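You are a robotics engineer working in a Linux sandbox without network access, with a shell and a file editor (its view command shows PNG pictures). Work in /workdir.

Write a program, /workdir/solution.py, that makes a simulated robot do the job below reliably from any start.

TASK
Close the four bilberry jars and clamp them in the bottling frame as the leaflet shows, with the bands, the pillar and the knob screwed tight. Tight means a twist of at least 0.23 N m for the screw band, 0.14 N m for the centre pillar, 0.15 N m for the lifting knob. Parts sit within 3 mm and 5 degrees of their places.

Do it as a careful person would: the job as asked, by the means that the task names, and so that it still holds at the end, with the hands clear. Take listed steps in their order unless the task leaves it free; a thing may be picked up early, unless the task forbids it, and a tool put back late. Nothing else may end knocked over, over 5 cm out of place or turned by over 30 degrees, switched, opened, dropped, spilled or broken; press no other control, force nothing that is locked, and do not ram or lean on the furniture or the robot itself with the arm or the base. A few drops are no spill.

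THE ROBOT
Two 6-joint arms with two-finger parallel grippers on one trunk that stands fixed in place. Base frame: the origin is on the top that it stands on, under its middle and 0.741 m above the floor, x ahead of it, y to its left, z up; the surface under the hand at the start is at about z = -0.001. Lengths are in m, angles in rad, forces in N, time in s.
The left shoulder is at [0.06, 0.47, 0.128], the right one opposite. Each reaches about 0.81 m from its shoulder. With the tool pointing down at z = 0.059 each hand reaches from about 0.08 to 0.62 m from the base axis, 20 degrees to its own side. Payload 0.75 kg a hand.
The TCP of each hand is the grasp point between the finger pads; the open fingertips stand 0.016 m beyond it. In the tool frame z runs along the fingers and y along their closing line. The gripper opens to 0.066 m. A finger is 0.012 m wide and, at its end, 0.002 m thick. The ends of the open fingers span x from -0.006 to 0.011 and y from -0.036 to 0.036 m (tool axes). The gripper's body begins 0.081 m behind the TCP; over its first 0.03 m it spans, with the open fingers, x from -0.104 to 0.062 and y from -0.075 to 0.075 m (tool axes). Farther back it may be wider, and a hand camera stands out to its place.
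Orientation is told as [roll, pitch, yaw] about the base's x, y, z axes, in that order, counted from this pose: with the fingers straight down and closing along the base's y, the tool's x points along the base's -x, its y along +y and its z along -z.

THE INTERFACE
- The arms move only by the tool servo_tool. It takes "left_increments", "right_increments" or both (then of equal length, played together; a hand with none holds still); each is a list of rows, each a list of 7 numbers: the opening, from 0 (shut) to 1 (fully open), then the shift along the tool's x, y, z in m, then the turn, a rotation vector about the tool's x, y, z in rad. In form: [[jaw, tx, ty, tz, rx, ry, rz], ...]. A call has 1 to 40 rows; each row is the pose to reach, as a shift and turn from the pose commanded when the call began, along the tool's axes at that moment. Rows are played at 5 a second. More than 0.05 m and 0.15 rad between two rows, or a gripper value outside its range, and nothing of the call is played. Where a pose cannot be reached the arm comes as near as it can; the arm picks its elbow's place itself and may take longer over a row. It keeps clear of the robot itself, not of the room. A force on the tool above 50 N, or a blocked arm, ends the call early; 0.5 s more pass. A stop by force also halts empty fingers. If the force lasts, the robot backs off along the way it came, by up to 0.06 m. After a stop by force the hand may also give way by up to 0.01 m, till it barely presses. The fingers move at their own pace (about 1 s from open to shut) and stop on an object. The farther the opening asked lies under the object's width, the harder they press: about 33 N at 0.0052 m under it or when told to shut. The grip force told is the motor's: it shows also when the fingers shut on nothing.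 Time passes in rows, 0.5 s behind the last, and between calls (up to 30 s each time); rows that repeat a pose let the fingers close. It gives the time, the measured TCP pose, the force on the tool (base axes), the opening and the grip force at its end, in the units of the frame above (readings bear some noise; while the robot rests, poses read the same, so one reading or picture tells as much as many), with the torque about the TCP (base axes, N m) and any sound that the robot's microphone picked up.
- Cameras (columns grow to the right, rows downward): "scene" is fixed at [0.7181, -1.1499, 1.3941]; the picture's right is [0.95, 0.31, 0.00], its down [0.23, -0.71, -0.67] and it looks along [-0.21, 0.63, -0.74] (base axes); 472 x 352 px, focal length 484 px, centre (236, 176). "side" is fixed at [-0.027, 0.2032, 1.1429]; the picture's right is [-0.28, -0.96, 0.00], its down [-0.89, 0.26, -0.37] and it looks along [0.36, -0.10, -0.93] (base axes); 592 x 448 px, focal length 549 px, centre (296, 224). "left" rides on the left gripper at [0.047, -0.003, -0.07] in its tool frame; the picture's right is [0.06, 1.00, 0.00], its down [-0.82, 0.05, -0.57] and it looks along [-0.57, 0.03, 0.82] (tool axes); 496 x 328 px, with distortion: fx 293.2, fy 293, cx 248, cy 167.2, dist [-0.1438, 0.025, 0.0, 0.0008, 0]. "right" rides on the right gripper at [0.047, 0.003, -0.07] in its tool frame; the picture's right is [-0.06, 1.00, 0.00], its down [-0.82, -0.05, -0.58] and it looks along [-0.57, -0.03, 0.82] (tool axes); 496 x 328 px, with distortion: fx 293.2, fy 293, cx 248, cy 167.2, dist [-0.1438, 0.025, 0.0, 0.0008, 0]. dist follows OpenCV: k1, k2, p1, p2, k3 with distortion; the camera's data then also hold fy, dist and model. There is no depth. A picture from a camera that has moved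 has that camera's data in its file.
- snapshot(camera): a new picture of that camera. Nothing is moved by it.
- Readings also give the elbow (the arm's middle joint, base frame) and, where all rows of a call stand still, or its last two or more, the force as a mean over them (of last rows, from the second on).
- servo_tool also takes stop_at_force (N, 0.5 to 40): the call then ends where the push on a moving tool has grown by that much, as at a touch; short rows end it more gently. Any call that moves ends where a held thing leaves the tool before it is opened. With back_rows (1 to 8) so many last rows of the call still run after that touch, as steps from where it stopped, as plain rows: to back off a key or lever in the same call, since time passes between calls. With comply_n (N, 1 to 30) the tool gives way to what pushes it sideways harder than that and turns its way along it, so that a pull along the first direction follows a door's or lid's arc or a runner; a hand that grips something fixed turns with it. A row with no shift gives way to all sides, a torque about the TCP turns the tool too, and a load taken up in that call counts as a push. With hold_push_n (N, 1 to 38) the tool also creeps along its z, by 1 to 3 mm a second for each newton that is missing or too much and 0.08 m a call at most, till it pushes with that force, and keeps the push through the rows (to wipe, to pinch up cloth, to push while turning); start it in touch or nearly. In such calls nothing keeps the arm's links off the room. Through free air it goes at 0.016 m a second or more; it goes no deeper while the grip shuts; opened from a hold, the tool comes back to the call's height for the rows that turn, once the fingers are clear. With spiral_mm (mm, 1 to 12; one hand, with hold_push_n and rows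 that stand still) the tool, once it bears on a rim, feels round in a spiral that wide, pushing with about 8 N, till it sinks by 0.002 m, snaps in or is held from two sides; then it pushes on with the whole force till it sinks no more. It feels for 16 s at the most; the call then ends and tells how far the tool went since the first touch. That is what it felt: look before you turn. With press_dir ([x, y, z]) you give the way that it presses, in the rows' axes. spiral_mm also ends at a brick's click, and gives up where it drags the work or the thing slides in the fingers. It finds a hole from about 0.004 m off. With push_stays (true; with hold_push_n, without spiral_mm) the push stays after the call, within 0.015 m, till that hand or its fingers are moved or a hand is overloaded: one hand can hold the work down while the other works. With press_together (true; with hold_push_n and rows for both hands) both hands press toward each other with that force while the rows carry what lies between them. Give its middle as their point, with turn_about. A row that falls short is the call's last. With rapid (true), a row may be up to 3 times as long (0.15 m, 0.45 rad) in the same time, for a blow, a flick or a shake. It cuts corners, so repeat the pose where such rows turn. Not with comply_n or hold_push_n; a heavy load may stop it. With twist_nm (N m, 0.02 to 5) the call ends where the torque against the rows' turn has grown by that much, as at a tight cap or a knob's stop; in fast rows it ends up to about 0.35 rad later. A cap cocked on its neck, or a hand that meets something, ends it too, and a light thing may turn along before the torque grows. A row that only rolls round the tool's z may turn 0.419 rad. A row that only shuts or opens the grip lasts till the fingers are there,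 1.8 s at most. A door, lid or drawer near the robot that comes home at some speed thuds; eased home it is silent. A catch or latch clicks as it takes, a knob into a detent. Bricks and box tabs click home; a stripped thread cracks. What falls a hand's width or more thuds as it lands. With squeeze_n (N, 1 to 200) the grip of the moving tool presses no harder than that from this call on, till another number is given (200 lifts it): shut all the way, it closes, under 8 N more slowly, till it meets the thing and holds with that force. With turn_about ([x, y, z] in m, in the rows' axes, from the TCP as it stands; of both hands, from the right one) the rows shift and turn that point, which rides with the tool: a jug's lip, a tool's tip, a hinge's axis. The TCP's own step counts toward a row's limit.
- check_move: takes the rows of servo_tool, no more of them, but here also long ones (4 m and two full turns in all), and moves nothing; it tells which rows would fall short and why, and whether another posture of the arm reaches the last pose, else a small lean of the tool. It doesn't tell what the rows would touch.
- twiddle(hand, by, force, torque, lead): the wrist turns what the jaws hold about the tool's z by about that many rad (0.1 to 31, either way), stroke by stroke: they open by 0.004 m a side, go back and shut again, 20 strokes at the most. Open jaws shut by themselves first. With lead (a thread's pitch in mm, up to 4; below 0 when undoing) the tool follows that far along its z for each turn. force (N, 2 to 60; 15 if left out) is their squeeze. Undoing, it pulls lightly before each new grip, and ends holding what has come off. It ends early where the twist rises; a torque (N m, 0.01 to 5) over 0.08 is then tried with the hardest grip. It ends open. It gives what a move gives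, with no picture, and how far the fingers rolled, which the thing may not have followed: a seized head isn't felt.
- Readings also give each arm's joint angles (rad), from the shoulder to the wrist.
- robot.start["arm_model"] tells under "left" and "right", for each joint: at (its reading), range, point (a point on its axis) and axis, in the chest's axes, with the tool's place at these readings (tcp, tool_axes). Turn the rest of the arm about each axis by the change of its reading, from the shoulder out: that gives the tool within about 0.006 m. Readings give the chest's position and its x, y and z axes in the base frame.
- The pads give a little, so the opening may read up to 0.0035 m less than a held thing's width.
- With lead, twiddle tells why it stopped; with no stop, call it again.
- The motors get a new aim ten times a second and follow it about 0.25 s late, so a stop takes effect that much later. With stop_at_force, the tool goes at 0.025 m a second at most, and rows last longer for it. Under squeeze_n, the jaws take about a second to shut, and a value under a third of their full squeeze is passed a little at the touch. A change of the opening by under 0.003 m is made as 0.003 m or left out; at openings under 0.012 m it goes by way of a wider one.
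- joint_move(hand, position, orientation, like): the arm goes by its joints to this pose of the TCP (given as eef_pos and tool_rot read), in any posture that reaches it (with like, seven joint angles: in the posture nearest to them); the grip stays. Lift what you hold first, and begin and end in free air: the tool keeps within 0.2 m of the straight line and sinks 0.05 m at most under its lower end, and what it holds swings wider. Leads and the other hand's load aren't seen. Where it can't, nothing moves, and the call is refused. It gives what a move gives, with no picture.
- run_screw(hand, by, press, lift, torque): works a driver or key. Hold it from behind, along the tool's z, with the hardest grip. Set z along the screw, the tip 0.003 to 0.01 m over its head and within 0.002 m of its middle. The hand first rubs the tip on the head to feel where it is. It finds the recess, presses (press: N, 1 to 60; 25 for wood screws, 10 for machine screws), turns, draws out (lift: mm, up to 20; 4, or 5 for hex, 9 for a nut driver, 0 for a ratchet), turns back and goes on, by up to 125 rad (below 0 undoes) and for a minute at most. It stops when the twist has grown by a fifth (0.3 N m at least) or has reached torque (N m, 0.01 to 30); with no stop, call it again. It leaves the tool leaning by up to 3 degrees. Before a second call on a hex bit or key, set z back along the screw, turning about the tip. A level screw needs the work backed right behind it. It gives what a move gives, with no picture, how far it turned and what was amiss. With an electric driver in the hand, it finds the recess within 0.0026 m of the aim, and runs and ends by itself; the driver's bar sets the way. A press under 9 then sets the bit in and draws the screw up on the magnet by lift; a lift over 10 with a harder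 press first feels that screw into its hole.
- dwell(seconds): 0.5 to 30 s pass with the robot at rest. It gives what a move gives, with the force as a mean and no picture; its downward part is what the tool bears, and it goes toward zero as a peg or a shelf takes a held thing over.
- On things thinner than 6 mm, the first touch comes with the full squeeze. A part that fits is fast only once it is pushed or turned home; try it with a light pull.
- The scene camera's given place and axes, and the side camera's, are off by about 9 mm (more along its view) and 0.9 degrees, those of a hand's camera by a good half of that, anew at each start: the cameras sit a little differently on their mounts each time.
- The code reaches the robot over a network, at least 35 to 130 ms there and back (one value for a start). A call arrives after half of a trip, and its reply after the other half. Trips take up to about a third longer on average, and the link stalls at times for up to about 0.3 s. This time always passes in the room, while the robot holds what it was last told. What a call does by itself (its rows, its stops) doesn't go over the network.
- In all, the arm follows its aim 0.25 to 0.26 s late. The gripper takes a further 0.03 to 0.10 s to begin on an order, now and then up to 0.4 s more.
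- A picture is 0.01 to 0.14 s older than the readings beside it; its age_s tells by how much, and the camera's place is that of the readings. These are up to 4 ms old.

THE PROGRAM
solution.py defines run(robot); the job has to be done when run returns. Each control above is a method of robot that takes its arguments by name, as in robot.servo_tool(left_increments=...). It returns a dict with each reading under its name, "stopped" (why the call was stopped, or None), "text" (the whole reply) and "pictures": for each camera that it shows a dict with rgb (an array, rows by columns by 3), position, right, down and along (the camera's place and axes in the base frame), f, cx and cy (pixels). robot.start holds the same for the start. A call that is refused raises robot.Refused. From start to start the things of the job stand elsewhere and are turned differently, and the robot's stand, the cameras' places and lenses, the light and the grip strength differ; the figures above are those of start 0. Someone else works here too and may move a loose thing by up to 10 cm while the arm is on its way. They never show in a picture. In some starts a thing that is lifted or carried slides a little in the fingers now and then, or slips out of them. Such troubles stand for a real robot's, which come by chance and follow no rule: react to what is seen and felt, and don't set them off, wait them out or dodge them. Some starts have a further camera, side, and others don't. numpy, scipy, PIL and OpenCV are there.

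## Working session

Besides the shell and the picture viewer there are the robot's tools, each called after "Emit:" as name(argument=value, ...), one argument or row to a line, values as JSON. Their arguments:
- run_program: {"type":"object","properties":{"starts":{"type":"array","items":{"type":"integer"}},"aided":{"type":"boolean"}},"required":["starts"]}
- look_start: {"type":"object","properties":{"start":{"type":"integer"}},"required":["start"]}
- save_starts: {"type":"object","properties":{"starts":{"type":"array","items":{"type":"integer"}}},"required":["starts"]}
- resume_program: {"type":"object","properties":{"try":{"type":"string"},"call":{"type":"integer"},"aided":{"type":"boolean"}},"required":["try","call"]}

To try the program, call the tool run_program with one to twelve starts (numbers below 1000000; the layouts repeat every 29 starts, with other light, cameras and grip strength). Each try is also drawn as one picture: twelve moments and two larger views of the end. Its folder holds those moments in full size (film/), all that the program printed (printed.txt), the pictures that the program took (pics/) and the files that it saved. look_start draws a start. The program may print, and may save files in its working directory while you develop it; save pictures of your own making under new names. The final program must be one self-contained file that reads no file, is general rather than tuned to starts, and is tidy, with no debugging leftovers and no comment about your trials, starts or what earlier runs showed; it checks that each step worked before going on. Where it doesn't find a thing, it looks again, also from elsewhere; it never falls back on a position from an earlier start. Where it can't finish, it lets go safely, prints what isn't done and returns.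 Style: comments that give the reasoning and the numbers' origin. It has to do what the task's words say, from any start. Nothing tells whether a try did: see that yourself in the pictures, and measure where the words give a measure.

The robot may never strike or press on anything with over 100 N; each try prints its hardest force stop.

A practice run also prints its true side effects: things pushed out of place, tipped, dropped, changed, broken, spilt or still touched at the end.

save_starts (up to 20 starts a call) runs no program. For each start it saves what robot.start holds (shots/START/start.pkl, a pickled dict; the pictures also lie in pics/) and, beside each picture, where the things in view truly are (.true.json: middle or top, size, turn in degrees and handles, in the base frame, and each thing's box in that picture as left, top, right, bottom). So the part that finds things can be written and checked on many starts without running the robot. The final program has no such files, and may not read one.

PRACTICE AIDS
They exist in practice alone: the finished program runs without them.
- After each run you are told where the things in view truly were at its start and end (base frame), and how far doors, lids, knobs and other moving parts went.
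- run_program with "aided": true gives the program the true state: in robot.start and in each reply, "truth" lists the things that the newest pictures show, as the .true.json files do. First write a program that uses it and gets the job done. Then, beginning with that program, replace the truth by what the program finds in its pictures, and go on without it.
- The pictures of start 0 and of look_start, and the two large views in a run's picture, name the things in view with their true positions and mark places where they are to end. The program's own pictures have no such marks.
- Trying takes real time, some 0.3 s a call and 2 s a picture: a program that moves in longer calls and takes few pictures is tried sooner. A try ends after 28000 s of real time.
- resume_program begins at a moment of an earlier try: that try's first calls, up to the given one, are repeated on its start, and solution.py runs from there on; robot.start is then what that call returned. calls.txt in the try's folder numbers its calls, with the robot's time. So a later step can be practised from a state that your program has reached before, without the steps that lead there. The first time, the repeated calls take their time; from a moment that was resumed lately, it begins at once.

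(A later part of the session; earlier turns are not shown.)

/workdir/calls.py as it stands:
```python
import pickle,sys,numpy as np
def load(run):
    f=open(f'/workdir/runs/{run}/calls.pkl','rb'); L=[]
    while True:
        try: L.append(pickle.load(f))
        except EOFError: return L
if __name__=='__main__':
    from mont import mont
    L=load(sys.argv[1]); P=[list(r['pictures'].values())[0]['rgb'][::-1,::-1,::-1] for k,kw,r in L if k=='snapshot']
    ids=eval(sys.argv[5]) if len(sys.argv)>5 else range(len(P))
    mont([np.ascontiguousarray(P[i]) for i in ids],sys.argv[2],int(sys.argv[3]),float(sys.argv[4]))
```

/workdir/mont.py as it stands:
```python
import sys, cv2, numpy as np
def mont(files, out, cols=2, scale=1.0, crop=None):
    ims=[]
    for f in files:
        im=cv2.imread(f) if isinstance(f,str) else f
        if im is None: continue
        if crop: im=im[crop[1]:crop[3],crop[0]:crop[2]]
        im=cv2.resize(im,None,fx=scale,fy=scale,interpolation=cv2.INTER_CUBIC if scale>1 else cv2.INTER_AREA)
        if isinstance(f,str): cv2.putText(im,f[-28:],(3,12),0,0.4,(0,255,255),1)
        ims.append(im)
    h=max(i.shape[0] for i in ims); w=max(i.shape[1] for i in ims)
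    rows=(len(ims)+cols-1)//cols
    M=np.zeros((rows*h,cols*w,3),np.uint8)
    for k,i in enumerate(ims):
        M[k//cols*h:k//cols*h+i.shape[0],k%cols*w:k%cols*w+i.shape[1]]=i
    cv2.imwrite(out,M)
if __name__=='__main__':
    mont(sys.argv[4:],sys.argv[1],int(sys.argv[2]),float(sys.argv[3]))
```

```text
truly, at the end (base frame, m): bottling frame middle [0.293, 0.127, 0.015], turned -95.0 degrees; bilberry jar middle [0.117, 0.165, 0.033], turned 148.0 degrees; sealing ring middle [0.221, -0.027, 0.018], turned -93.0 degrees; glass disc middle [0.522, -0.206, -0.002], turned 57.0 degrees; bilberry jar middle [0.334, 0.405, 0.033], turned 160.0 degrees; sealing ring middle [0.295, -0.031, 0.018], turned -93.0 degrees; glass disc middle [0.265, -0.114, -0.002], turned 140.0 degrees; bilberry jar middle [0.131, -0.06, 0.033], turned 126.0 degrees; sealing ring middle [0.369, -0.035, 0.018], turned -93.0 degrees; glass disc middle [0.332, -0.339, -0.002], turned 1.0 degrees; bilberry jar middle [0.404, 0.321, 0.033], turned 90.0 degrees; sealing ring middle [0.443, -0.039, 0.018], turned -93.0 degrees; glass disc middle [0.278, -0.249, -0.002], turned -2.0 degrees; keeper plate middle [0.321, 0.606, 0.003], turned -132.0 degrees; screw band middle [0.45, -0.335, 0.002], turned -58.0 degrees; screw band middle [0.158, -0.187, 0.002], turned -45.0 degrees
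left [-1.7  1.2  0.9] [ 4. -1. -2.]
right [-1.2 -0.5  0.6] [-0. -6. -3.]
left [ 0.3 -0.7  0.5] [-3. -4.  3.]
left [ 3.5  1.6 -0.1] [5. 1. 3.]
left [-0.8  0.4  0.7] [-1. -9. -5.]
left [-0.5 -0.4  0.9] [-4. -1.  4.]
left [ 0.6  0.2 -0.9] [ 1. -2. -0.]
left [-0.1  0.6  0.9] [-5.  2.  2.]
left [0.1 0.1 2.7] [-10. -10.   7.]
left [ 0.2 -0.6  1. ] [-2. -2. -4.]
left [ 1.2 -1.  -4. ] [ 8.  4. -3.]
left [0.  0.4 1.9] [-3. -5. -1.]
left [ 0.8 -0.2 -2. ] [ 4.  6. -2.]
left [-1.2  0.1  0.3] [-2. -4.  7.]
[[-0.0002  0.0039 -0.0011  0.0003 -0.0014 -0.0013]
 [ 1.      1.0201  0.9994  1.      1.      1.    ]
 [ 1.1502  0.7427  0.7548  0.528   0.4724  0.6371]]
right [-1.4  0.4 -0.5] [ 2.  2. -1.]
right [-0.1  0.6 -0.1] [-2.  1.  7.]
right [ 0.6 -0.4  0.6] [ 8. -2. -7.]
right [ 0.1 -1.5  0.5] [-2. -1.  2.]
right [-0.6 -0.2 -1.2] [ 2.  1. -5.]
right [ 1.3 -1.1 -0.6] [-2.  3. -0.]
right [ 0.4 -0.8  0.2] [ 0.  0. -1.]
right [-0.1  1.7 -1.6] [1. 4. 0.]
right [0.3 0.3 1.3] [ 3. -4. -1.]
right [ 0.3 -0.6  0.4] [-1. -2. -0.]
right [0.6 0.5 1.1] [-0. -1. -7.]
[[ 0.0001 -0.003   0.0005 -0.0013 -0.0025 -0.0014]
 [ 1.      0.7531  1.147   1.      1.      1.    ]
 [ 0.7895  0.8708  1.0399  0.6545  0.5182  0.6897]]

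start 8: the program ran to its end; ended at 62 s after 48 calls; force stops 0; side effects: none; picture: runs/008_start8/film.png
truly, at the start (base frame, m): bottling frame middle [0.341, 0.078, 0.013], turned -89.0 degrees; bilberry jar middle [0.134, 0.31, 0.031], turned -153.0 degrees; sealing ring middle [0.327, -0.113, 0.016], turned -77.0 degrees; glass disc middle [0.221, -0.392, -0.003], turned -125.0 degrees; bilberry jar middle [0.241, 0.233, 0.031], turned -143.0 degrees; sealing ring middle [0.4, -0.097, 0.016], turned -77.0 degrees; glass disc middle [0.337, -0.232, -0.003], turned -156.0 degrees; bilberry jar middle [0.41, 0.349, 0.031], turned -127.0 degrees; sealing ring middle [0.472, -0.08, 0.016], turned -77.0 degrees; glass disc middle [0.45, -0.17, -0.003], turned -75.0 degrees; bilberry jar middle [0.232, 0.328, 0.031], turned 153.0 degrees; sealing ring middle [0.544, -0.064, 0.016], turned -77.0 degrees; glass disc middle [0.645, -0.073, -0.003], turned 134.0 degrees; keeper plate middle [0.306, 0.532, 0.001], turned 11.0 degrees; screw band middle [0.234, -0.298, 0.0], turned -47.0 degrees; screw band middle [0.419, -0.313, 0.0], turned -43.0 degrees
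truly, at the end (base frame, m): bottling frame middle [0.341, 0.078, 0.013], turned -89.0 degrees; bilberry jar middle [0.134, 0.31, 0.031], turned -153.0 degrees; sealing ring middle [0.327, -0.113, 0.016], turned -77.0 degrees; glass disc middle [0.221, -0.392, -0.003], turned -125.0 degrees; bilberry jar middle [0.241, 0.233, 0.031], turned -143.0 degrees; sealing ring middle [0.4, -0.097, 0.016], turned -77.0 degrees; glass disc middle [0.337, -0.232, -0.003], turned -156.0 degrees; bilberry jar middle [0.41, 0.349, 0.031], turned -127.0 degrees; sealing ring middle [0.472, -0.08, 0.016], turned -77.0 degrees; glass disc middle [0.45, -0.17, -0.003], turned -75.0 degrees; bilberry jar middle [0.232, 0.328, 0.031], turned 153.0 degrees; sealing ring middle [0.544, -0.064, 0.016], turned -77.0 degrees; glass disc middle [0.645, -0.073, -0.003], turned 134.0 degrees; keeper plate middle [0.306, 0.532, 0.001], turned 11.0 degrees; screw band middle [0.234, -0.298, 0.0], turned -47.0 degrees; screw band middle [0.419, -0.313, 0.0], turned -43.0 degrees
left [0.  1.8 0. ] [ 2. -2.  1.]
right [-2.4 -1.   0.1] [-1. -4. -7.]
left [ 0.7 -3.3 -0.1] [-3.  0. -2.]
left [ 1.4  1.5 -1.6] [ 3. -1.  2.]
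left [-0.3  0.6  1.4] [ -1. -10.   1.]
left [0.6 0.4 0.2] [1. 6. 3.]
left [ 0.6 -1.7  0.6] [-4. -6. -3.]
left [ 0.6 -0.5 -0. ] [2. 1. 2.]
left [-1.3 -0.2  0.5] [-3. -4.  3.]
left [-0.1  1.   1.2] [ 1. -2. -8.]
left [-0.2  0.1 -1.3] [1. 2. 2.]
left [ 1.3 -0.3  0.5] [ 2. -4.  1.]
left [ 0.4 -0.5 -0.1] [-1.  1. -3.]
left [-1.9  0.6 -0.2] [ 5. -2.  9.]
[[-0.0015  0.0026 -0.0042  0.0008 -0.0007 -0.0008]
 [ 1.      0.9513  1.0854  1.      1.      1.    ]
 [ 1.2944  0.8618  1.0188  0.4693  0.7441  0.8167]]
right [-0.3  0.9 -0.1] [0. 2. 8.]
right [ 2.2 -0.3 -0.6] [ 5. -6. -9.]
right [ 0.2 -0.3  2.4] [ 0. -7.  5.]
right [ 0.8  3.  -2.3] [ 3. -1.  0.]
right [-1.4  0.7  0.4] [-1.  3. -0.]
right [1.9 0.4 4.5] [-0. -0. -2.]
right [-0.3 -2.7  0.8] [ 3. -1. -3.]
right [ 0.9  1.  -1.6] [ 2.  2. -2.]
right [0.  0.3 1.7] [ 4. -2. -3.]
right [-0.   1.9 -1. ] [-2.  1.  2.]
right [0.7 1.2 1.7] [-4.  0. -9.]
[[-0.0028 -0.0059  0.006  -0.     -0.0015 -0.0054]
 [ 1.      0.763   1.1454  1.      1.      1.    ]
 [ 1.3952  0.6339  0.5892  0.5623  0.7461  1.4132]]

start 11: the program ran to its end; ended at 58 s after 48 calls; force stops 0; side effects: none; picture: runs/008_start11/film.png
truly, at the start (base frame, m): bottling frame middle [0.313, 0.053, 0.014], turned -81.0 degrees; bilberry jar middle [0.102, 0.221, 0.032], turned 87.0 degrees; sealing ring middle [0.307, -0.106, 0.017], turned -78.0 degrees; glass disc middle [0.194, -0.302, -0.003], turned 144.0 degrees; bilberry jar middle [0.188, 0.288, 0.032], turned 173.0 degrees; sealing ring middle [0.379, -0.091, 0.017], turned -78.0 degrees; glass disc middle [0.408, -0.283, -0.003], turned 114.0 degrees; bilberry jar middle [0.206, 0.196, 0.032], turned 26.0 degrees; sealing ring middle [0.452, -0.075, 0.017], turned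 -78.0 degrees; glass disc middle [0.141, -0.068, -0.003], turned 175.0 degrees; bilberry jar middle [0.247, 0.393, 0.032], turned 111.0 degrees; sealing ring middle [0.524, -0.059, 0.017], turned -78.0 degrees; glass disc middle [0.322, -0.236, -0.003], turned -24.0 degrees; keeper plate middle [0.238, 0.579, 0.002], turned -88.0 degrees; screw band middle [0.47, -0.178, 0.001], turned 84.0 degrees; screw band middle [0.586, -0.227, 0.001], turned -76.0 degrees
truly, at the end (base frame, m): bottling frame middle [0.313, 0.053, 0.014], turned -81.0 degrees; bilberry jar middle [0.102, 0.221, 0.032], turned 87.0 degrees; sealing ring middle [0.307, -0.106, 0.017], turned -78.0 degrees; glass disc middle [0.194, -0.302, -0.003], turned 144.0 degrees; bilberry jar middle [0.188, 0.288, 0.032], turned 173.0 degrees; sealing ring middle [0.379, -0.091, 0.017], turned -78.0 degrees; glass disc middle [0.408, -0.283, -0.003], turned 114.0 degrees; bilberry jar middle [0.206, 0.196, 0.032], turned 26.0 degrees; sealing ring middle [0.452, -0.075, 0.017], turned -78.0 degrees; glass disc middle [0.141, -0.068, -0.003], turned 175.0 degrees; bilberry jar middle [0.247, 0.393, 0.032], turned 111.0 degrees; sealing ring middle [0.524, -0.059, 0.017], turned -78.0 degrees; glass disc middle [0.322, -0.236, -0.003], turned -24.0 degrees; keeper plate middle [0.238, 0.579, 0.002], turned -88.0 degrees; screw band middle [0.47, -0.178, 0.001], turned 84.0 degrees; screw band middle [0.586, -0.227, 0.001], turned -76.0 degrees
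left [-3.4  1.1  1.4] [ 1. -4.  5.]
right [-1.7  0.8  3. ] [-1. -2.  0.]
left [0.1 0.4 0.4] [ 3. -7. -5.]
left [0.5 0.3 0.4] [-0.  2.  6.]
left [ 0.9 -0.2 -0. ] [-2. -0. -2.]
left [ 2.  -0.  -0.2] [ 1. -1.  6.]
left [-2.3 -0.4  0. ] [ 5.  4. -4.]
left [ 0.6 -0.8 -1.7] [-6. -3.  0.]
left [-0.6 -0.9  0.7] [ 0. -0.  5.]
left [-1.1  1.8  1. ] [-4.  1. -4.]
left [ 2.  -1.3 -1.6] [ 3.  3. -2.]
left [-0.5  0.1  0.8] [ 1. -3.  1.]
left [-0.8 -1.1  0.8] [-4.  4. -2.]
left [ 1.4 -0.2  0.3] [ 7. -2.  6.]
[[ 0.0029 -0.003   0.0009 -0.0009 -0.0006  0.0014]
 [ 1.      0.7779  1.0984  1.      1.      1.    ]
 [ 1.3935  0.7567  0.9497  0.4544  0.5142  1.2877]]
right [-0.5 -1.  -0.1] [ 1. -2.  3.]
right [-0.5  1.9  0.1] [-2. -1.  0.]
right [ 0.9 -1.5 -0.4] [ 2. -2. -8.]
right [ 1.6  0.7 -0.9] [1. 2. 2.]
right [ 1.2 -2.4  1.3] [9. 5. 4.]
right [-2.5  3.3  0.3] [1. 3. 2.]
right [ 0.1 -0.7  0.1] [-1. -2. 15.]
right [-0.2 -0.2 -6.1] [-8.  9.  4.]
right [ 0.  -0.5  1.8] [ 1. -3. -3.]
right [ 0.4  0.8 -1.4] [-1.  5. -4.]
right [ 0.3 -0.1 -0.8] [-4.  1. -7.]
[[-0.002   0.0022  0.0002  0.0005 -0.0015 -0.0033]
 [ 1.      1.148   0.8759  1.      1.      1.    ]
 [ 1.2465  0.7089  1.1147  0.9609  0.6467  1.4321]]

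start 14: the program ran to its end; ended at 61 s after 48 calls; force stops 0; side effects: none; picture: runs/008_start14/film.png
truly, at the start (base frame, m): bottling frame middle [0.357, 0.069, 0.02], turned -103.0 degrees; bilberry jar middle [0.29, 0.256, 0.038], turned 160.0 degrees; sealing ring middle [0.265, -0.063, 0.023], turned -103.0 degrees; glass disc middle [0.343, -0.17, 0.004], turned -137.0 degrees; bilberry jar middle [0.158, 0.071, 0.038], turned -95.0 degrees; sealing ring middle [0.337, -0.08, 0.023], turned -103.0 degrees; glass disc middle [0.297, -0.389, 0.004], turned 97.0 degrees; bilberry jar middle [0.525, 0.071, 0.038], turned 130.0 degrees; sealing ring middle [0.41, -0.096, 0.023], turned -103.0 degrees; glass disc middle [0.076, -0.093, 0.004], turned 71.0 degrees; bilberry jar middle [0.377, 0.246, 0.038], turned -165.0 degrees; sealing ring middle [0.482, -0.113, 0.023], turned -103.0 degrees; glass disc middle [0.577, -0.266, 0.004], turned -169.0 degrees; keeper plate middle [0.502, 0.377, 0.008], turned 169.0 degrees; screw band middle [0.162, -0.231, 0.007], turned -145.0 degrees; screw band middle [0.116, 0.0, 0.007], turned -1.0 degrees
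truly, at the end (base frame, m): bottling frame middle [0.357, 0.069, 0.02], turned -103.0 degrees; bilberry jar middle [0.29, 0.256, 0.038], turned 160.0 degrees; sealing ring middle [0.265, -0.063, 0.023], turned -103.0 degrees; glass disc middle [0.343, -0.17, 0.004], turned -137.0 degrees; bilberry jar middle [0.158, 0.071, 0.038], turned -95.0 degrees; sealing ring middle [0.337, -0.08, 0.023], turned -103.0 degrees; glass disc middle [0.297, -0.389, 0.004], turned 97.0 degrees; bilberry jar middle [0.525, 0.071, 0.038], turned 130.0 degrees; sealing ring middle [0.41, -0.096, 0.023], turned -103.0 degrees; glass disc middle [0.076, -0.093, 0.004], turned 71.0 degrees; bilberry jar middle [0.377, 0.246, 0.038], turned -165.0 degrees; sealing ring middle [0.482, -0.113, 0.023], turned -103.0 degrees; glass disc middle [0.577, -0.266, 0.004], turned -169.0 degrees; keeper plate middle [0.502, 0.377, 0.008], turned 169.0 degrees; screw band middle [0.162, -0.231, 0.007], turned -145.0 degrees; screw band middle [0.116, 0.0, 0.007], turned -1.0 degrees
left [ 0.1  1.6 -0.2] [ 1. -3. -2.]
right [-3.8 -0.9 -0. ] [ 1. -4. -5.]
left [ 1.1 -1.8  0.3] [-1.  2.  3.]
left [ 2.5 -1.8  0.5] [ 4. -7.  1.]
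left [ 0.8  2.6 -0.8] [ 3.  2. 17.]
left [-0.6  0.7  1.4] [-1. -4.  2.]
left [-0.5 -1.2  0.1] [3. 6. 2.]
left [ 3.7 -0.9  1.7] [-4. -1.  5.]
left [-2.3 -0.9  0. ] [ 0. -0.  5.]
left [-1.5 -0.2  1.6] [-3. -3. -6.]
left [ 1.1  1.  -0.1] [ 2.  1. -4.]
left [0.3 0.5 1.1] [-2. -1.  4.]
left [ 0.9 -0.9 -0.3] [-1. -2. -2.]
left [-1.9 -0.7  0.5] [ 3. -4.  7.]
[[ 0.0028  0.0095 -0.0021  0.0022 -0.0001  0.002 ]
 [ 1.      1.1015  1.0587  1.      1.      1.    ]
 [ 1.0895  0.789   0.744   0.513   0.752   0.7976]]
right [-1.3  0.3 -1.1] [-1. -3. 12.]
right [ 3.4 -0.3  0.7] [ 0.  2. -8.]
right [ 1.2  2.9 -1. ] [-4. -1. -1.]
right [-0.6 -0.7  1.1] [-1.  2. -7.]
right [ 0.4  1.  -2. ] [-5. -1. -5.]
right [-0.9  0.2  1.8] [11. -4. -4.]
right [ 0.1 -0.8 -0. ] [-1. -2.  3.]
right [ 1.8  1.9 -2.5] [-7.  5.  4.]
right [ 0.3 -0.6  1.9] [-1. -2. -4.]
right [-0.2  0.9 -1.1] [ 0. -5. -0.]
right [-0.5  1.2  0.1] [ 2. -1. -2.]
[[-0.0033 -0.0052 -0.0001  0.0002 -0.0002 -0.0018]
 [ 1.      0.6635  1.2782  1.      1.      1.    ]
 [ 1.388   0.8472  0.9615  0.7671  0.854   1.4231]]

start 17: the program ran to its end; ended at 58 s after 48 calls; force stops 0; side effects: none; picture: runs/008_start17/film.png
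truly, at the start (base frame, m): bottling frame middle [0.346, 0.07, 0.018], turned -84.0 degrees; bilberry jar middle [0.153, 0.311, 0.036], turned -141.0 degrees; sealing ring middle [0.316, -0.137, 0.021], turned -92.0 degrees; glass disc middle [0.179, 0.146, 0.001], turned -1.0 degrees; bilberry jar middle [0.553, 0.392, 0.036], turned -137.0 degrees; sealing ring middle [0.39, -0.139, 0.021], turned -92.0 degrees; glass disc middle [0.389, -0.241, 0.001], turned 32.0 degrees; bilberry jar middle [0.516, 0.031, 0.036], turned 36.0 degrees; sealing ring middle [0.464, -0.141, 0.021], turned -92.0 degrees; glass disc middle [0.429, -0.315, 0.001], turned 65.0 degrees; bilberry jar middle [0.315, 0.274, 0.036], turned 62.0 degrees; sealing ring middle [0.538, -0.143, 0.021], turned -92.0 degrees; glass disc middle [0.214, -0.209, 0.001], turned 157.0 degrees; keeper plate middle [0.294, 0.59, 0.006], turned -81.0 degrees; screw band middle [0.197, -0.334, 0.005], turned -2.0 degrees; screw band middle [0.101, -0.072, 0.005], turned -111.0 degrees
truly, at the end (base frame, m): bottling frame middle [0.346, 0.07, 0.018], turned -84.0 degrees; bilberry jar middle [0.153, 0.311, 0.036], turned -141.0 degrees; sealing ring middle [0.316, -0.137, 0.021], turned -92.0 degrees; glass disc middle [0.179, 0.146, 0.001], turned -1.0 degrees; bilberry jar middle [0.553, 0.392, 0.036], turned -137.0 degrees; sealing ring middle [0.39, -0.139, 0.021], turned -92.0 degrees; glass disc middle [0.389, -0.241, 0.001], turned 32.0 degrees; bilberry jar middle [0.516, 0.031, 0.036], turned 36.0 degrees; sealing ring middle [0.464, -0.141, 0.021], turned -92.0 degrees; glass disc middle [0.429, -0.315, 0.001], turned 65.0 degrees; bilberry jar middle [0.315, 0.274, 0.036], turned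 62.0 degrees; sealing ring middle [0.538, -0.143, 0.021], turned -92.0 degrees; glass disc middle [0.214, -0.209, 0.001], turned 157.0 degrees; keeper plate middle [0.294, 0.59, 0.006], turned -81.0 degrees; screw band middle [0.197, -0.334, 0.005], turned -2.0 degrees; screw band middle [0.101, -0.072, 0.005], turned -111.0 degrees
left [-2.   1.   1.1] [ 1. -4.  4.]
right [-2.2 -0.9  0.7] [ 1. -2.  2.]
left [-0.8 -1.1  0.3] [-2.  2. -4.]
left [ 1.3 -0.9  0.5] [-1. -7.  2.]
left [ 0.3  1.6 -0.1] [6. 1. 2.]
left [ 1.  -0.5 -0.6] [-4. -1.  6.]
left [-0.4 -0.8 -1.5] [ 2. -1. -0.]
left [-0.2  0.1  0.4] [-3. -1. -0.]
left [ 2.8  1.  -0.1] [ 1. -3.  2.]
left [0.6 1.2 0.1] [ 5.  2. -1.]
left [ 0.3 -1.2 -1.6] [0. 1. 2.]
left [0.6 0.3 1.1] [-4. -2. -1.]
left [ 0.4  1.1 -0.8] [1. 2. 3.]
left [-0.5 -0.8 -0.2] [ 4. -6.  2.]
[[ 0.004   0.0064 -0.0044 -0.0012  0.0026  0.001 ]
 [ 1.      0.9976  1.0289  1.      1.      1.    ]
 [ 0.762   0.7312  0.8888  0.5109  0.3312  0.7746]]
right [-0.4 -0.6 -0.7] [-4. -0. -1.]
right [ 0.6 -0.   0. ] [ 2.  1. -1.]
right [ 0.4 -0.2 -0.4] [-3. -0. -1.]
right [-0.3  0.4  1.1] [11. -1. -1.]
right [-0.6 -0.1  0.2] [ 1. -5.  5.]
right [ 0.3  0.6 -0.9] [ 2.  1. -3.]
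right [0.5 0.1 1.1] [ 3. -3.  1.]
right [ 0.9  1.  -1.7] [ 1.  2. -1.]
right [0.7 0.1 0.5] [-2.  0.  1.]
right [-0.   0.1 -1.1] [0. 2. 1.]
right [0.1 1.1 0.4] [-2. -6. -2.]
[[-0.0023  0.0014 -0.001  -0.0018  0.0011 -0.0001]
 [ 1.      0.8874  1.1215  1.      1.      1.    ]
 [ 1.1221  0.7502  0.876   0.6485  0.4311  1.2493]]

start 20: the program ran to its end; ended at 61 s after 48 calls; force stops 0; side effects: none; picture: runs/008_start20/film.png
truly, at the start (base frame, m): bottling frame middle [0.326, 0.009, 0.02], turned -100.0 degrees; bilberry jar middle [0.317, 0.253, 0.037], turned -52.0 degrees; sealing ring middle [0.27, -0.171, 0.023], turned -92.0 degrees; glass disc middle [0.115, 0.006, 0.003], turned -76.0 degrees; bilberry jar middle [0.513, 0.328, 0.037], turned -18.0 degrees; sealing ring middle [0.344, -0.174, 0.023], turned -92.0 degrees; glass disc middle [0.29, -0.265, 0.003], turned 177.0 degrees; bilberry jar middle [0.507, 0.025, 0.037], turned -84.0 degrees; sealing ring middle [0.418, -0.176, 0.023], turned -92.0 degrees; glass disc middle [0.297, -0.386, 0.003], turned 146.0 degrees; bilberry jar middle [0.548, 0.173, 0.037], turned -61.0 degrees; sealing ring middle [0.492, -0.179, 0.023], turned -92.0 degrees; glass disc middle [0.638, -0.314, 0.003], turned -1.0 degrees; keeper plate middle [0.333, 0.463, 0.008], turned 177.0 degrees; screw band middle [0.177, -0.172, 0.007], turned 152.0 degrees; screw band middle [0.457, -0.474, 0.007], turned 133.0 degrees
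truly, at the end (base frame, m): bottling frame middle [0.326, 0.009, 0.02], turned -100.0 degrees; bilberry jar middle [0.317, 0.253, 0.037], turned -52.0 degrees; sealing ring middle [0.27, -0.171, 0.023], turned -92.0 degrees; glass disc middle [0.115, 0.006, 0.003], turned -76.0 degrees; bilberry jar middle [0.513, 0.328, 0.037], turned -18.0 degrees; sealing ring middle [0.344, -0.174, 0.023], turned -92.0 degrees; glass disc middle [0.29, -0.265, 0.003], turned 177.0 degrees; bilberry jar middle [0.507, 0.025, 0.037], turned -84.0 degrees; sealing ring middle [0.418, -0.176, 0.023], turned -92.0 degrees; glass disc middle [0.297, -0.386, 0.003], turned 146.0 degrees; bilberry jar middle [0.548, 0.173, 0.037], turned -61.0 degrees; sealing ring middle [0.492, -0.179, 0.023], turned -92.0 degrees; glass disc middle [0.638, -0.314, 0.003], turned -1.0 degrees; keeper plate middle [0.333, 0.463, 0.008], turned 177.0 degrees; screw band middle [0.177, -0.172, 0.007], turned 152.0 degrees; screw band middle [0.457, -0.474, 0.007], turned 133.0 degrees
left [-2.4  0.7  3. ] [-1. -2.  0.]
right [ 0.  -1.   0.2] [ 0. -4.  0.]
left [ 2.9  0.5 -0.5] [ 2. -5. -4.]
left [-2.7  0.8 -2.8] [-1.  6.  2.]
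left [-0.5  1.  -1. ] [ 4. -1.  4.]
left [ 0.4 -0.4  2.9] [-4. -1. -6.]
left [-1.6  0.8 -0.2] [-6. -7.  6.]
left [-1.7  1.1  1. ] [-2.  6.  1.]
left [1.9 2.9 0.8] [ 1. -3.  7.]
left [1.  0.9 0.1] [-1. -3. -4.]
left [ 1.  -1.7 -2.9] [ 5.  5. -4.]
left [ 1.6 -0.9  0.7] [-3. -4.  1.]
left [-2.8 -1.  -0.1] [-1. -2.  0.]
left [0.4 2.3 1.6] [ 3. -6.  9.]
[[-0.0045  0.0007 -0.0002  0.0016 -0.0003 -0.0047]
 [ 1.      0.8586  0.8566  1.      1.      1.    ]
 [ 0.8265  0.6313  0.629   0.5606  0.3453  0.4398]]
right [-2.   0.7 -1.4] [3. 6. 3.]
right [3.5 1.3 0. ] [ -2. -10.  -4.]
right [-1.5 -3.3 -0.1] [ 4. -1. -2.]
right [0.9 0.6 0.3] [-1. -2.  1.]
right [ 0.7 -0.7  0.3] [-1.  4.  6.]
right [-4.1  2.5  1.4] [ 0. -6.  2.]
right [-0.4 -2.2  2.9] [ 5. -6.  8.]
right [ 1.   0.5 -2.8] [-8.  2.  1.]
right [ 0.3 -1.9  0.8] [-0. -0.  1.]
right [-1.7  2.5 -1.3] [-0.  5.  5.]
right [ 0.1  0.2 -2. ] [  0.   5. -11.]
[[-0.0025 -0.     -0.0034 -0.0004  0.0022 -0.0044]
 [ 1.      0.9654  1.0523  1.      1.      1.    ]
 [ 1.3194  0.7137  0.8469  0.581   0.8186  1.1624]]

start 22: the program ran to its end; ended at 59 s after 48 calls; force stops 0; side effects: none; picture: runs/008_start22/film.png
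truly, at the start (base frame, m): bottling frame middle [0.373, 0.03, 0.017], turned -94.0 degrees; bilberry jar middle [0.166, 0.078, 0.035], turned 36.0 degrees; sealing ring middle [0.323, -0.142, 0.02], turned -90.0 degrees; glass disc middle [0.181, -0.028, 0.0], turned -107.0 degrees; bilberry jar middle [0.28, 0.303, 0.035], turned -34.0 degrees; sealing ring middle [0.397, -0.141, 0.02], turned -90.0 degrees; glass disc middle [0.367, -0.22, 0.0], turned 107.0 degrees; bilberry jar middle [0.504, 0.243, 0.035], turned 14.0 degrees; sealing ring middle [0.471, -0.141, 0.02], turned -90.0 degrees; glass disc middle [0.576, -0.22, 0.0], turned -111.0 degrees; bilberry jar middle [0.415, 0.247, 0.035], turned -6.0 degrees; sealing ring middle [0.545, -0.141, 0.02], turned -90.0 degrees; glass disc middle [0.554, 0.042, 0.0], turned 94.0 degrees; keeper plate middle [0.435, 0.518, 0.005], turned 73.0 degrees; screw band middle [0.256, -0.369, 0.004], turned 68.0 degrees; screw band middle [0.096, -0.063, 0.004], turned 5.0 degrees
truly, at the end (base frame, m): bottling frame middle [0.373, 0.03, 0.017], turned -94.0 degrees; bilberry jar middle [0.166, 0.078, 0.035], turned 36.0 degrees; sealing ring middle [0.323, -0.142, 0.02], turned -90.0 degrees; glass disc middle [0.181, -0.028, 0.0], turned -107.0 degrees; bilberry jar middle [0.28, 0.303, 0.035], turned -34.0 degrees; sealing ring middle [0.397, -0.141, 0.02], turned -90.0 degrees; glass disc middle [0.367, -0.22, 0.0], turned 107.0 degrees; bilberry jar middle [0.504, 0.243, 0.035], turned 14.0 degrees; sealing ring middle [0.471, -0.141, 0.02], turned -90.0 degrees; glass disc middle [0.576, -0.22, 0.0], turned -111.0 degrees; bilberry jar middle [0.415, 0.247, 0.035], turned -6.0 degrees; sealing ring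 middle [0.545, -0.141, 0.02], turned -90.0 degrees; glass disc middle [0.554, 0.042, 0.0], turned 94.0 degrees; keeper plate middle [0.435, 0.518, 0.005], turned 73.0 degrees; screw band middle [0.256, -0.369, 0.004], turned 68.0 degrees; screw band middle [0.096, -0.063, 0.004], turned 5.0 degrees
left [-1.2  0.4  1. ] [ 1. -2.  5.]
right [-1.1 -1.7  1.3] [-2. -5. -5.]
left [-1.1 -2.4  0.7] [-7. -3. -8.]
left [ 1.   0.5 -0.4] [ 4. -2. 10.]
left [-1.8  1.3  1.3] [-5. -9. -4.]
left [-0.4  0.4  0.2] [ 1. -1.  4.]
left [-0.8 -0.5 -0.4] [-1. -4. -3.]
left [ 0.6 -0.6 -0.3] [1. 2. 2.]
left [ 0.8 -1.8  0. ] [4. 0. 9.]
left [-1.2  0.7 -0.8] [  1.  -3. -10.]
left [ 1.6 -0.5 -0.3] [-6. -5. -0.]
left [ 0.8  0.6 -0.8] [ 1. -2.  1.]
left [-0.4 -0.1 -0.7] [ 2.  1. -2.]
left [-0.9  0.8  0.9] [ 1. -4.  9.]
[[-0.0025  0.0038 -0.0014  0.0007 -0.0002 -0.0024]
 [ 1.      1.0226  1.0184  1.      1.      1.    ]
 [ 1.2209  0.9536  1.1534  0.4696  0.7437  0.734 ]]
right [-0.3  2.   0. ] [ 3. -2.  8.]
right [ 2.7 -0.7 -0.3] [-1.  2. -4.]
right [-0.6  0.6  0. ] [ 5. -8. -4.]
right [2.8 1.9 0.4] [ 2. -1. -3.]
right [ 0.4 -1.2  0.5] [-1. -2.  3.]
right [-0.1  0.   0.4] [ 3. -1. -3.]
right [-1.6 -1.4 -0.3] [ 5. -2. -1.]
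right [ 1.2  1.6 -3. ] [-7.  6.  2.]
right [-0.8 -0.2  1.3] [-4. -0. -1.]
right [-1.5  1.2 -1.5] [ 5. -1.  7.]
right [1.1 0.2 2. ] [ -5.   0. -14.]
[[-0.0033 -0.0056  0.0003  0.0006  0.0016 -0.0026]
 [ 1.      0.6671  1.0466  1.      1.      1.    ]
 [ 1.3053  0.7341  0.892   0.6893  0.6614  0.9415]]

start 25: the program ran to its end; ended at 59 s after 48 calls; force stops 0; side effects: none; picture: runs/008_start25/film.png
truly, at the start (base frame, m): bottling frame middle [0.358, 0.054, 0.02], turned -90.0 degrees; bilberry jar middle [0.309, 0.239, 0.037], turned 173.0 degrees; sealing ring middle [0.294, -0.12, 0.023], turned -89.0 degrees; glass disc middle [0.148, -0.168, 0.003], turned 137.0 degrees; bilberry jar middle [0.152, 0.361, 0.037], turned 134.0 degrees; sealing ring middle [0.368, -0.118, 0.023], turned -89.0 degrees; glass disc middle [0.191, 0.004, 0.003], turned -137.0 degrees; bilberry jar middle [0.509, 0.14, 0.037], turned 115.0 degrees; sealing ring middle [0.442, -0.117, 0.023], turned -89.0 degrees; glass disc middle [0.673, -0.28, 0.003], turned 14.0 degrees; bilberry jar middle [0.445, 0.308, 0.037], turned -19.0 degrees; sealing ring middle [0.516, -0.115, 0.023], turned -89.0 degrees; glass disc middle [0.34, -0.228, 0.003], turned -70.0 degrees; keeper plate middle [0.439, 0.507, 0.008], turned -15.0 degrees; screw band middle [0.277, -0.397, 0.007], turned -72.0 degrees; screw band middle [0.503, -0.442, 0.007], turned -119.0 degrees
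truly, at the end (base frame, m): bottling frame middle [0.358, 0.054, 0.02], turned -90.0 degrees; bilberry jar middle [0.309, 0.239, 0.037], turned 173.0 degrees; sealing ring middle [0.294, -0.12, 0.023], turned -89.0 degrees; glass disc middle [0.148, -0.168, 0.003], turned 137.0 degrees; bilberry jar middle [0.152, 0.361, 0.037], turned 134.0 degrees; sealing ring middle [0.368, -0.118, 0.023], turned -89.0 degrees; glass disc middle [0.191, 0.004, 0.003], turned -137.0 degrees; bilberry jar middle [0.509, 0.14, 0.037], turned 115.0 degrees; sealing ring middle [0.442, -0.117, 0.023], turned -89.0 degrees; glass disc middle [0.673, -0.28, 0.003], turned 14.0 degrees; bilberry jar middle [0.445, 0.308, 0.037], turned -19.0 degrees; sealing ring middle [0.516, -0.115, 0.023], turned -89.0 degrees; glass disc middle [0.34, -0.228, 0.003], turned -70.0 degrees; keeper plate middle [0.439, 0.507, 0.008], turned -15.0 degrees; screw band middle [0.277, -0.397, 0.007], turned -72.0 degrees; screw band middle [0.503, -0.442, 0.007], turned -119.0 degrees
left [-2.   1.9  1.9] [-0. -0.  5.]
right [1.  0.8 1. ] [4. 0. 2.]
left [-0.6  0.2  0.3] [ 3. -0. -2.]
left [ 1.9 -0.4  0.7] [-3. -4. -0.]
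left [ 0.6  0.2 -0.6] [ 5. -1.  2.]
left [0.4 0.6 0.2] [-4. -6. -3.]
left [ 0.4  0.8 -0.7] [ 1. -2.  8.]
left [-0.7  0.9  1.4] [1. 2. 0.]
left [-0.6  0.4 -1.7] [ 2. -1.  3.]
left [-1.3 -0.2  0.3] [ 1. -2. -3.]
left [ 0.9 -0.1 -1.6] [ 4. -2.  2.]
left [ 0.5 -0.3  0.5] [-2. -3. -4.]
left [ 0.6  0.  -1.5] [0. 4. 2.]
left [-0.8 -1.3  0.9] [ 5. -7.  4.]
[[ 0.0049  0.0051 -0.0037 -0.0007  0.0009  0.0031]
 [ 1.      0.9906  1.0075  1.      1.      1.    ]
 [ 1.1223  0.824   0.8517  0.5222  0.3459  1.1375]]
right [ 0.2  1.5 -0.6] [-5. -1.  5.]
right [0.5 0.8 0.4] [2. 7. 1.]
right [-0.7 -1.5  0.7] [  5. -12.  -5.]
right [ 1.  -1.3 -0.2] [-2.  3. -5.]
right [-1.   3.4 -1.4] [-6.  1. -0.]
right [ 0.7 -0.9  3.7] [ 6. -1. -1.]
right [-0.3 -0.7  0.9] [ 1. -3.  1.]
right [-0.8 -0.3  1.5] [ 4. -4.  2.]
right [-0.5 -1.2 -0.3] [4. 3. 1.]
right [0.9 1.6 0.3] [ 2.  3. -2.]
right [-0.3  0.6 -0.7] [-5. -2. -5.]
[[ 0.0001  0.0037 -0.0021 -0.0018  0.0001 -0.0009]
 [ 1.      0.9863  1.0115  1.      1.      1.    ]
 [ 1.7616  0.9394  0.9488  0.3537  0.6405  0.6886]]

start 26: the program ran to its end; ended at 61 s after 48 calls; force stops 0; side effects: none; picture: runs/008_start26/film.png
truly, at the start (base frame, m): bottling frame middle [0.39, 0.033, 0.021], turned -97.0 degrees; bilberry jar middle [0.197, 0.359, 0.038], turned -70.0 degrees; sealing ring middle [0.297, -0.14, 0.024], turned -87.0 degrees; glass disc middle [0.163, -0.336, 0.004], turned -143.0 degrees; bilberry jar middle [0.45, 0.225, 0.038], turned -116.0 degrees; sealing ring middle [0.371, -0.135, 0.024], turned -87.0 degrees; glass disc middle [0.079, -0.166, 0.004], turned -47.0 degrees; bilberry jar middle [0.145, 0.234, 0.038], turned -150.0 degrees; sealing ring middle [0.445, -0.131, 0.024], turned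 -87.0 degrees; glass disc middle [0.508, -0.218, 0.004], turned 86.0 degrees; bilberry jar middle [0.316, 0.216, 0.038], turned 113.0 degrees; sealing ring middle [0.519, -0.127, 0.024], turned -87.0 degrees; glass disc middle [0.228, -0.252, 0.004], turned 93.0 degrees; keeper plate middle [0.393, 0.438, 0.009], turned -64.0 degrees; screw band middle [0.165, -0.166, 0.008], turned 13.0 degrees; screw band middle [0.575, -0.289, 0.008], turned 82.0 degrees
truly, at the end (base frame, m): bottling frame middle [0.39, 0.033, 0.021], turned -97.0 degrees; bilberry jar middle [0.197, 0.359, 0.038], turned -70.0 degrees; sealing ring middle [0.297, -0.14, 0.024], turned -87.0 degrees; glass disc middle [0.163, -0.336, 0.004], turned -143.0 degrees; bilberry jar middle [0.45, 0.225, 0.038], turned -116.0 degrees; sealing ring middle [0.371, -0.135, 0.024], turned -87.0 degrees; glass disc middle [0.079, -0.166, 0.004], turned -47.0 degrees; bilberry jar middle [0.145, 0.234, 0.038], turned -150.0 degrees; sealing ring middle [0.445, -0.131, 0.024], turned -87.0 degrees; glass disc middle [0.508, -0.218, 0.004], turned 86.0 degrees; bilberry jar middle [0.316, 0.216, 0.038], turned 113.0 degrees; sealing ring middle [0.519, -0.127, 0.024], turned -87.0 degrees; glass disc middle [0.228, -0.252, 0.004], turned 93.0 degrees; keeper plate middle [0.393, 0.438, 0.009], turned -64.0 degrees; screw band middle [0.165, -0.166, 0.008], turned 13.0 degrees; screw band middle [0.575, -0.289, 0.008], turned 82.0 degrees
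left [-1.8  0.3  0.7] [ 1. -4.  6.]
right [-1.7 -0.5 -0. ] [ 0. -8. -5.]
left [ 0.2 -1.6  0. ] [-0. -3. -7.]
left [ 1.8  0.4 -0.5] [ 3. -3.  6.]
left [0.  1.6 1.8] [-0. -7.  1.]
left [1.1 0.2 0.3] [-3. -3. -1.]
left [-0.2  0.6 -2. ] [ 5.  1. -5.]
left [-0.6  0.1  0.7] [-4.  1. -3.]
left [ 0.6 -0.5  0.6] [-3. -1.  7.]
left [ 0.5  0.2 -0.3] [-3.  1. -8.]
left [ 1.1 -1.7 -1.5] [-6. -1. -5.]
left [-0.5 -0.2  0.3] [ 6. -2.  3.]
left [-0.   0.4 -0.4] [-2. -3.  0.]
left [-0.8  0.1  0.5] [ 0. -4. 11.]
[[-0.0012  0.0062 -0.0038  0.0007  0.0013 -0.0006]
 [ 1.      0.9601  1.0418  1.      1.      1.    ]
 [ 1.088   0.7018  0.6166  1.3731  0.5827  1.3018]]
right [-2.1  0.6 -0.3] [1. 5. 3.]
right [ 1.7 -0.7 -0.3] [  1. -11.  -2.]
right [-1.2 -0.7 -0.4] [-0.  3.  1.]
right [-0.8 -2.  -0.9] [ 1. -4. -0.]
right [ 1.5 -1.8  0.1] [-2.  1.  5.]
right [ 0.8  0.7 -1.8] [-7.  4. -9.]
right [ 0.4 -0.5  0.9] [ 1. -5.  8.]
right [ 1.1  1.7 -1.8] [-2.  1.  2.]
right [ 0.2 -0.2  0.6] [ 6. -3. -6.]
right [-1.2 -0.8  0.4] [ 3. -1.  1.]
right [1.  0.5 0.7] [-2.  0. -4.]
[[ 0.0008  0.0014  0.0028 -0.0028 -0.0033  0.0003]
 [ 1.      0.9111  1.1287  1.      1.      1.    ]
 [ 1.3091  0.8316  1.1757  0.7337  0.449   1.226 ]]
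```

```bash
ls /workdir/runs
```

```text
003_start0
004_start1
005_start1
006_start1
007_start2
007_start27
008_start0
008_start1
008_start11
008_start14
008_start17
008_start20
008_start22
008_start25
008_start26
008_start3
008_start5
008_start8
```

```bash
cd /workdir; ls . x; cat t6.py | head -50; cat > /tmp/v.py <<'E'
import sys; sys.path.insert(0,'/workdir')
import pickle,numpy as np,cv2
from mont import mont
L=pickle.load(open('runs/004_start1/log.pkl','rb'))
S=[l for l in L if l.get('pic') is not None]
print(len(S),S[0].keys())
ims=[np.ascontiguousarray(S[i]['pic']['rgb'][::-1,::-1,::-1][100:,130:370]) for i in [17,18,19,22,23,24,25,26,34,35,36,39,40,41,44,45,46]]
mont(ims,'tmp/a.png',5,1.6)
E
python3 /tmp/v.py
```

```text
.:
__pycache__
calls.py
mk.sh
mont.py
pics
rect.py
runs
shots
snaps.py
solution.py
src
st3.py
start0
stats.py
stats2.py
t1.py
t2.py
t3.py
t4.py
t5.py
t6.py
tmp
x

x:
base0.py
dev.py
e1.py
e2.py
e3.py
e4.py
vis0.py
from x.vis0 import *
np.set_printoptions(precision=2)
# nominal mounts
M={}
D=[pickle.load(open(f'shots/{s}/start.pkl','rb')) for s in range(40)]
for h in('left','right'):
    A=[];B=[]
    for d in D:
        R=Rot.from_euler('xyz',d[h+'_tool_rot']).as_matrix()@DOWN; Rc,pc=cam(d['pictures'][h]); A.append(R.T@(pc-d[h+'_eef_pos'])); B.append(R.T@Rc)
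    M[h]=(Rot.from_matrix(B).mean().as_matrix(),np.mean(A,0)); print(M[h][1]*1e3,np.std(A,0)*1e3)
V=[(d['pictures'][h],d[h+'_gripper_width'],h,2*i+k) for i,d in enumerate(D) for k,h in enumerate(('left','right'))]
V+=[(l['pic'],l['w'],l['n'],2+(l['n']=='right')) for l in pickle.load(open('runs/005_start1/log.pkl','rb')) if l['kind']=='snap' and l['w']>0.01]
# chain: N (near edge, outer) - A - B - F (far edge)
c=V[80][0]; Rc,pc=M['left']
def hit(uv,y):
    r=Rc@ray(c,[uv])[0]; return pc+[.004,.0023,.0008]+r*(y-pc[1]-.0023)/r[1]
for uv in [(60,186),(188,240),(195,210),(140,40)]: print(hit((495-uv[0]/1.2,327-uv[1]/1.2),.033)*1e3)
G=np.array([hit((495-uv[0]/1.2,327-uv[1]/1.2),.033)-[0,.033,0] for uv in [(60,186),(188,240),(195,210),(140,40)]])
def pts(G,w):
    P=[];T=[];S=[]
    for sg in(1,-1):
        H=(G+[0,w/2,0])*[1,sg,1]
        for k,n in enumerate((16,8,16)):
            t=np.linspace(.12,.88,n)[:,None]; P.append(H[k]+t*(H[k+1]-H[k])); T.append(np.tile((H[k+1]-H[k])*sg,(n,1)))
    return np.vstack(P),np.vstack(T)
X=np.zeros((80,6)); obs={}
def camx(h,x): return rv(x[3:])@M[h][0],M[h][1]+x[:3]
def meas(i,wd):
    c,w,h,j=V[i]; P,T=pts(G,w); R,p=camx(h,X[j]); im=cv2.GaussianBlur(np.minimum(c['rgb'].max(2),255).astype('f4'),(0,0),.6)
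    uv=proj(c,R,p,P); t=proj(c,R,p,P+T*1e-3)-uv; t/=np.linalg.norm(t,axis=1)[:,None]; n=t[:,::-1]*[1,-1]
    d,g=edges(im,uv,n,wd); obs[i]=(uv+n*d[:,None],n*(g>6)[:,None])
def r1(i,x,G):
    c,w,h,j=V[i]; return ((proj(c,*camx(h,x),pts(G,w)[0])-obs[i][0])*obs[i][1]).sum(1)
sd=np.r_[[.004]*3,[.005]*3]
X[2]=[.004,.0023,.0008,0,0,0]
for k,uv,sl in((0,(60,186),np.r_[0:16,40:56]),(3,(140,40),np.r_[24:40,64:80])):
    o=[]
    for y in np.arange(.028,.06,.001):
        G[k]=hit((495-uv[0]/1.2,327-uv[1]/1.2),y)-[0,.033,0]; rr=[]
        for i in range(80,85): meas(i,12); rr.append(r1(i,X[2],G)[sl])
        o.append((np.minimum(abs(np.array(rr)-rr[0]),5).mean(),y))
    print(min(o)); G[k]=hit((495-uv[0]/1.2,327-uv[1]/1.2),min(o)[1])-[0,.033,0]
print(G*1e3)

for i in range(80):
    c,w,h,j=V[i]; P,T=pts(G,w); im=cv2.GaussianBlur(np.minimum(c['rgb'].max(2),100).astype('f4'),(0,0),1.5)
    g=np.stack(np.meshgrid(*[np.arange(-.009,.0091,.001)]*3),-1).reshape(-1,3); R,p=M[h]
    uv=proj(c,R,p,P[None]-g[:,None]); t=proj(c,R,p,P+T*1e-3)-proj(c,R,p,P); t/=np.linalg.norm(t,axis=1)[:,None]; n=t[:,::-1]*[1,-1]
    sc=(samp(im,uv+2.5*n)-samp(im,uv-2.5*n)).mean(1); X[j,:3]=g[abs(sc).argmax()]
for it,wd in enumerate((5,3,2,2,2,2)):
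51 dict_keys(['kind', 'n', 'p', 'R', 'q', 'F', 'M', 'w', 'g', 'cp', 'cR', 'text', 't', 'pic', 'truth', 'tag'])
```

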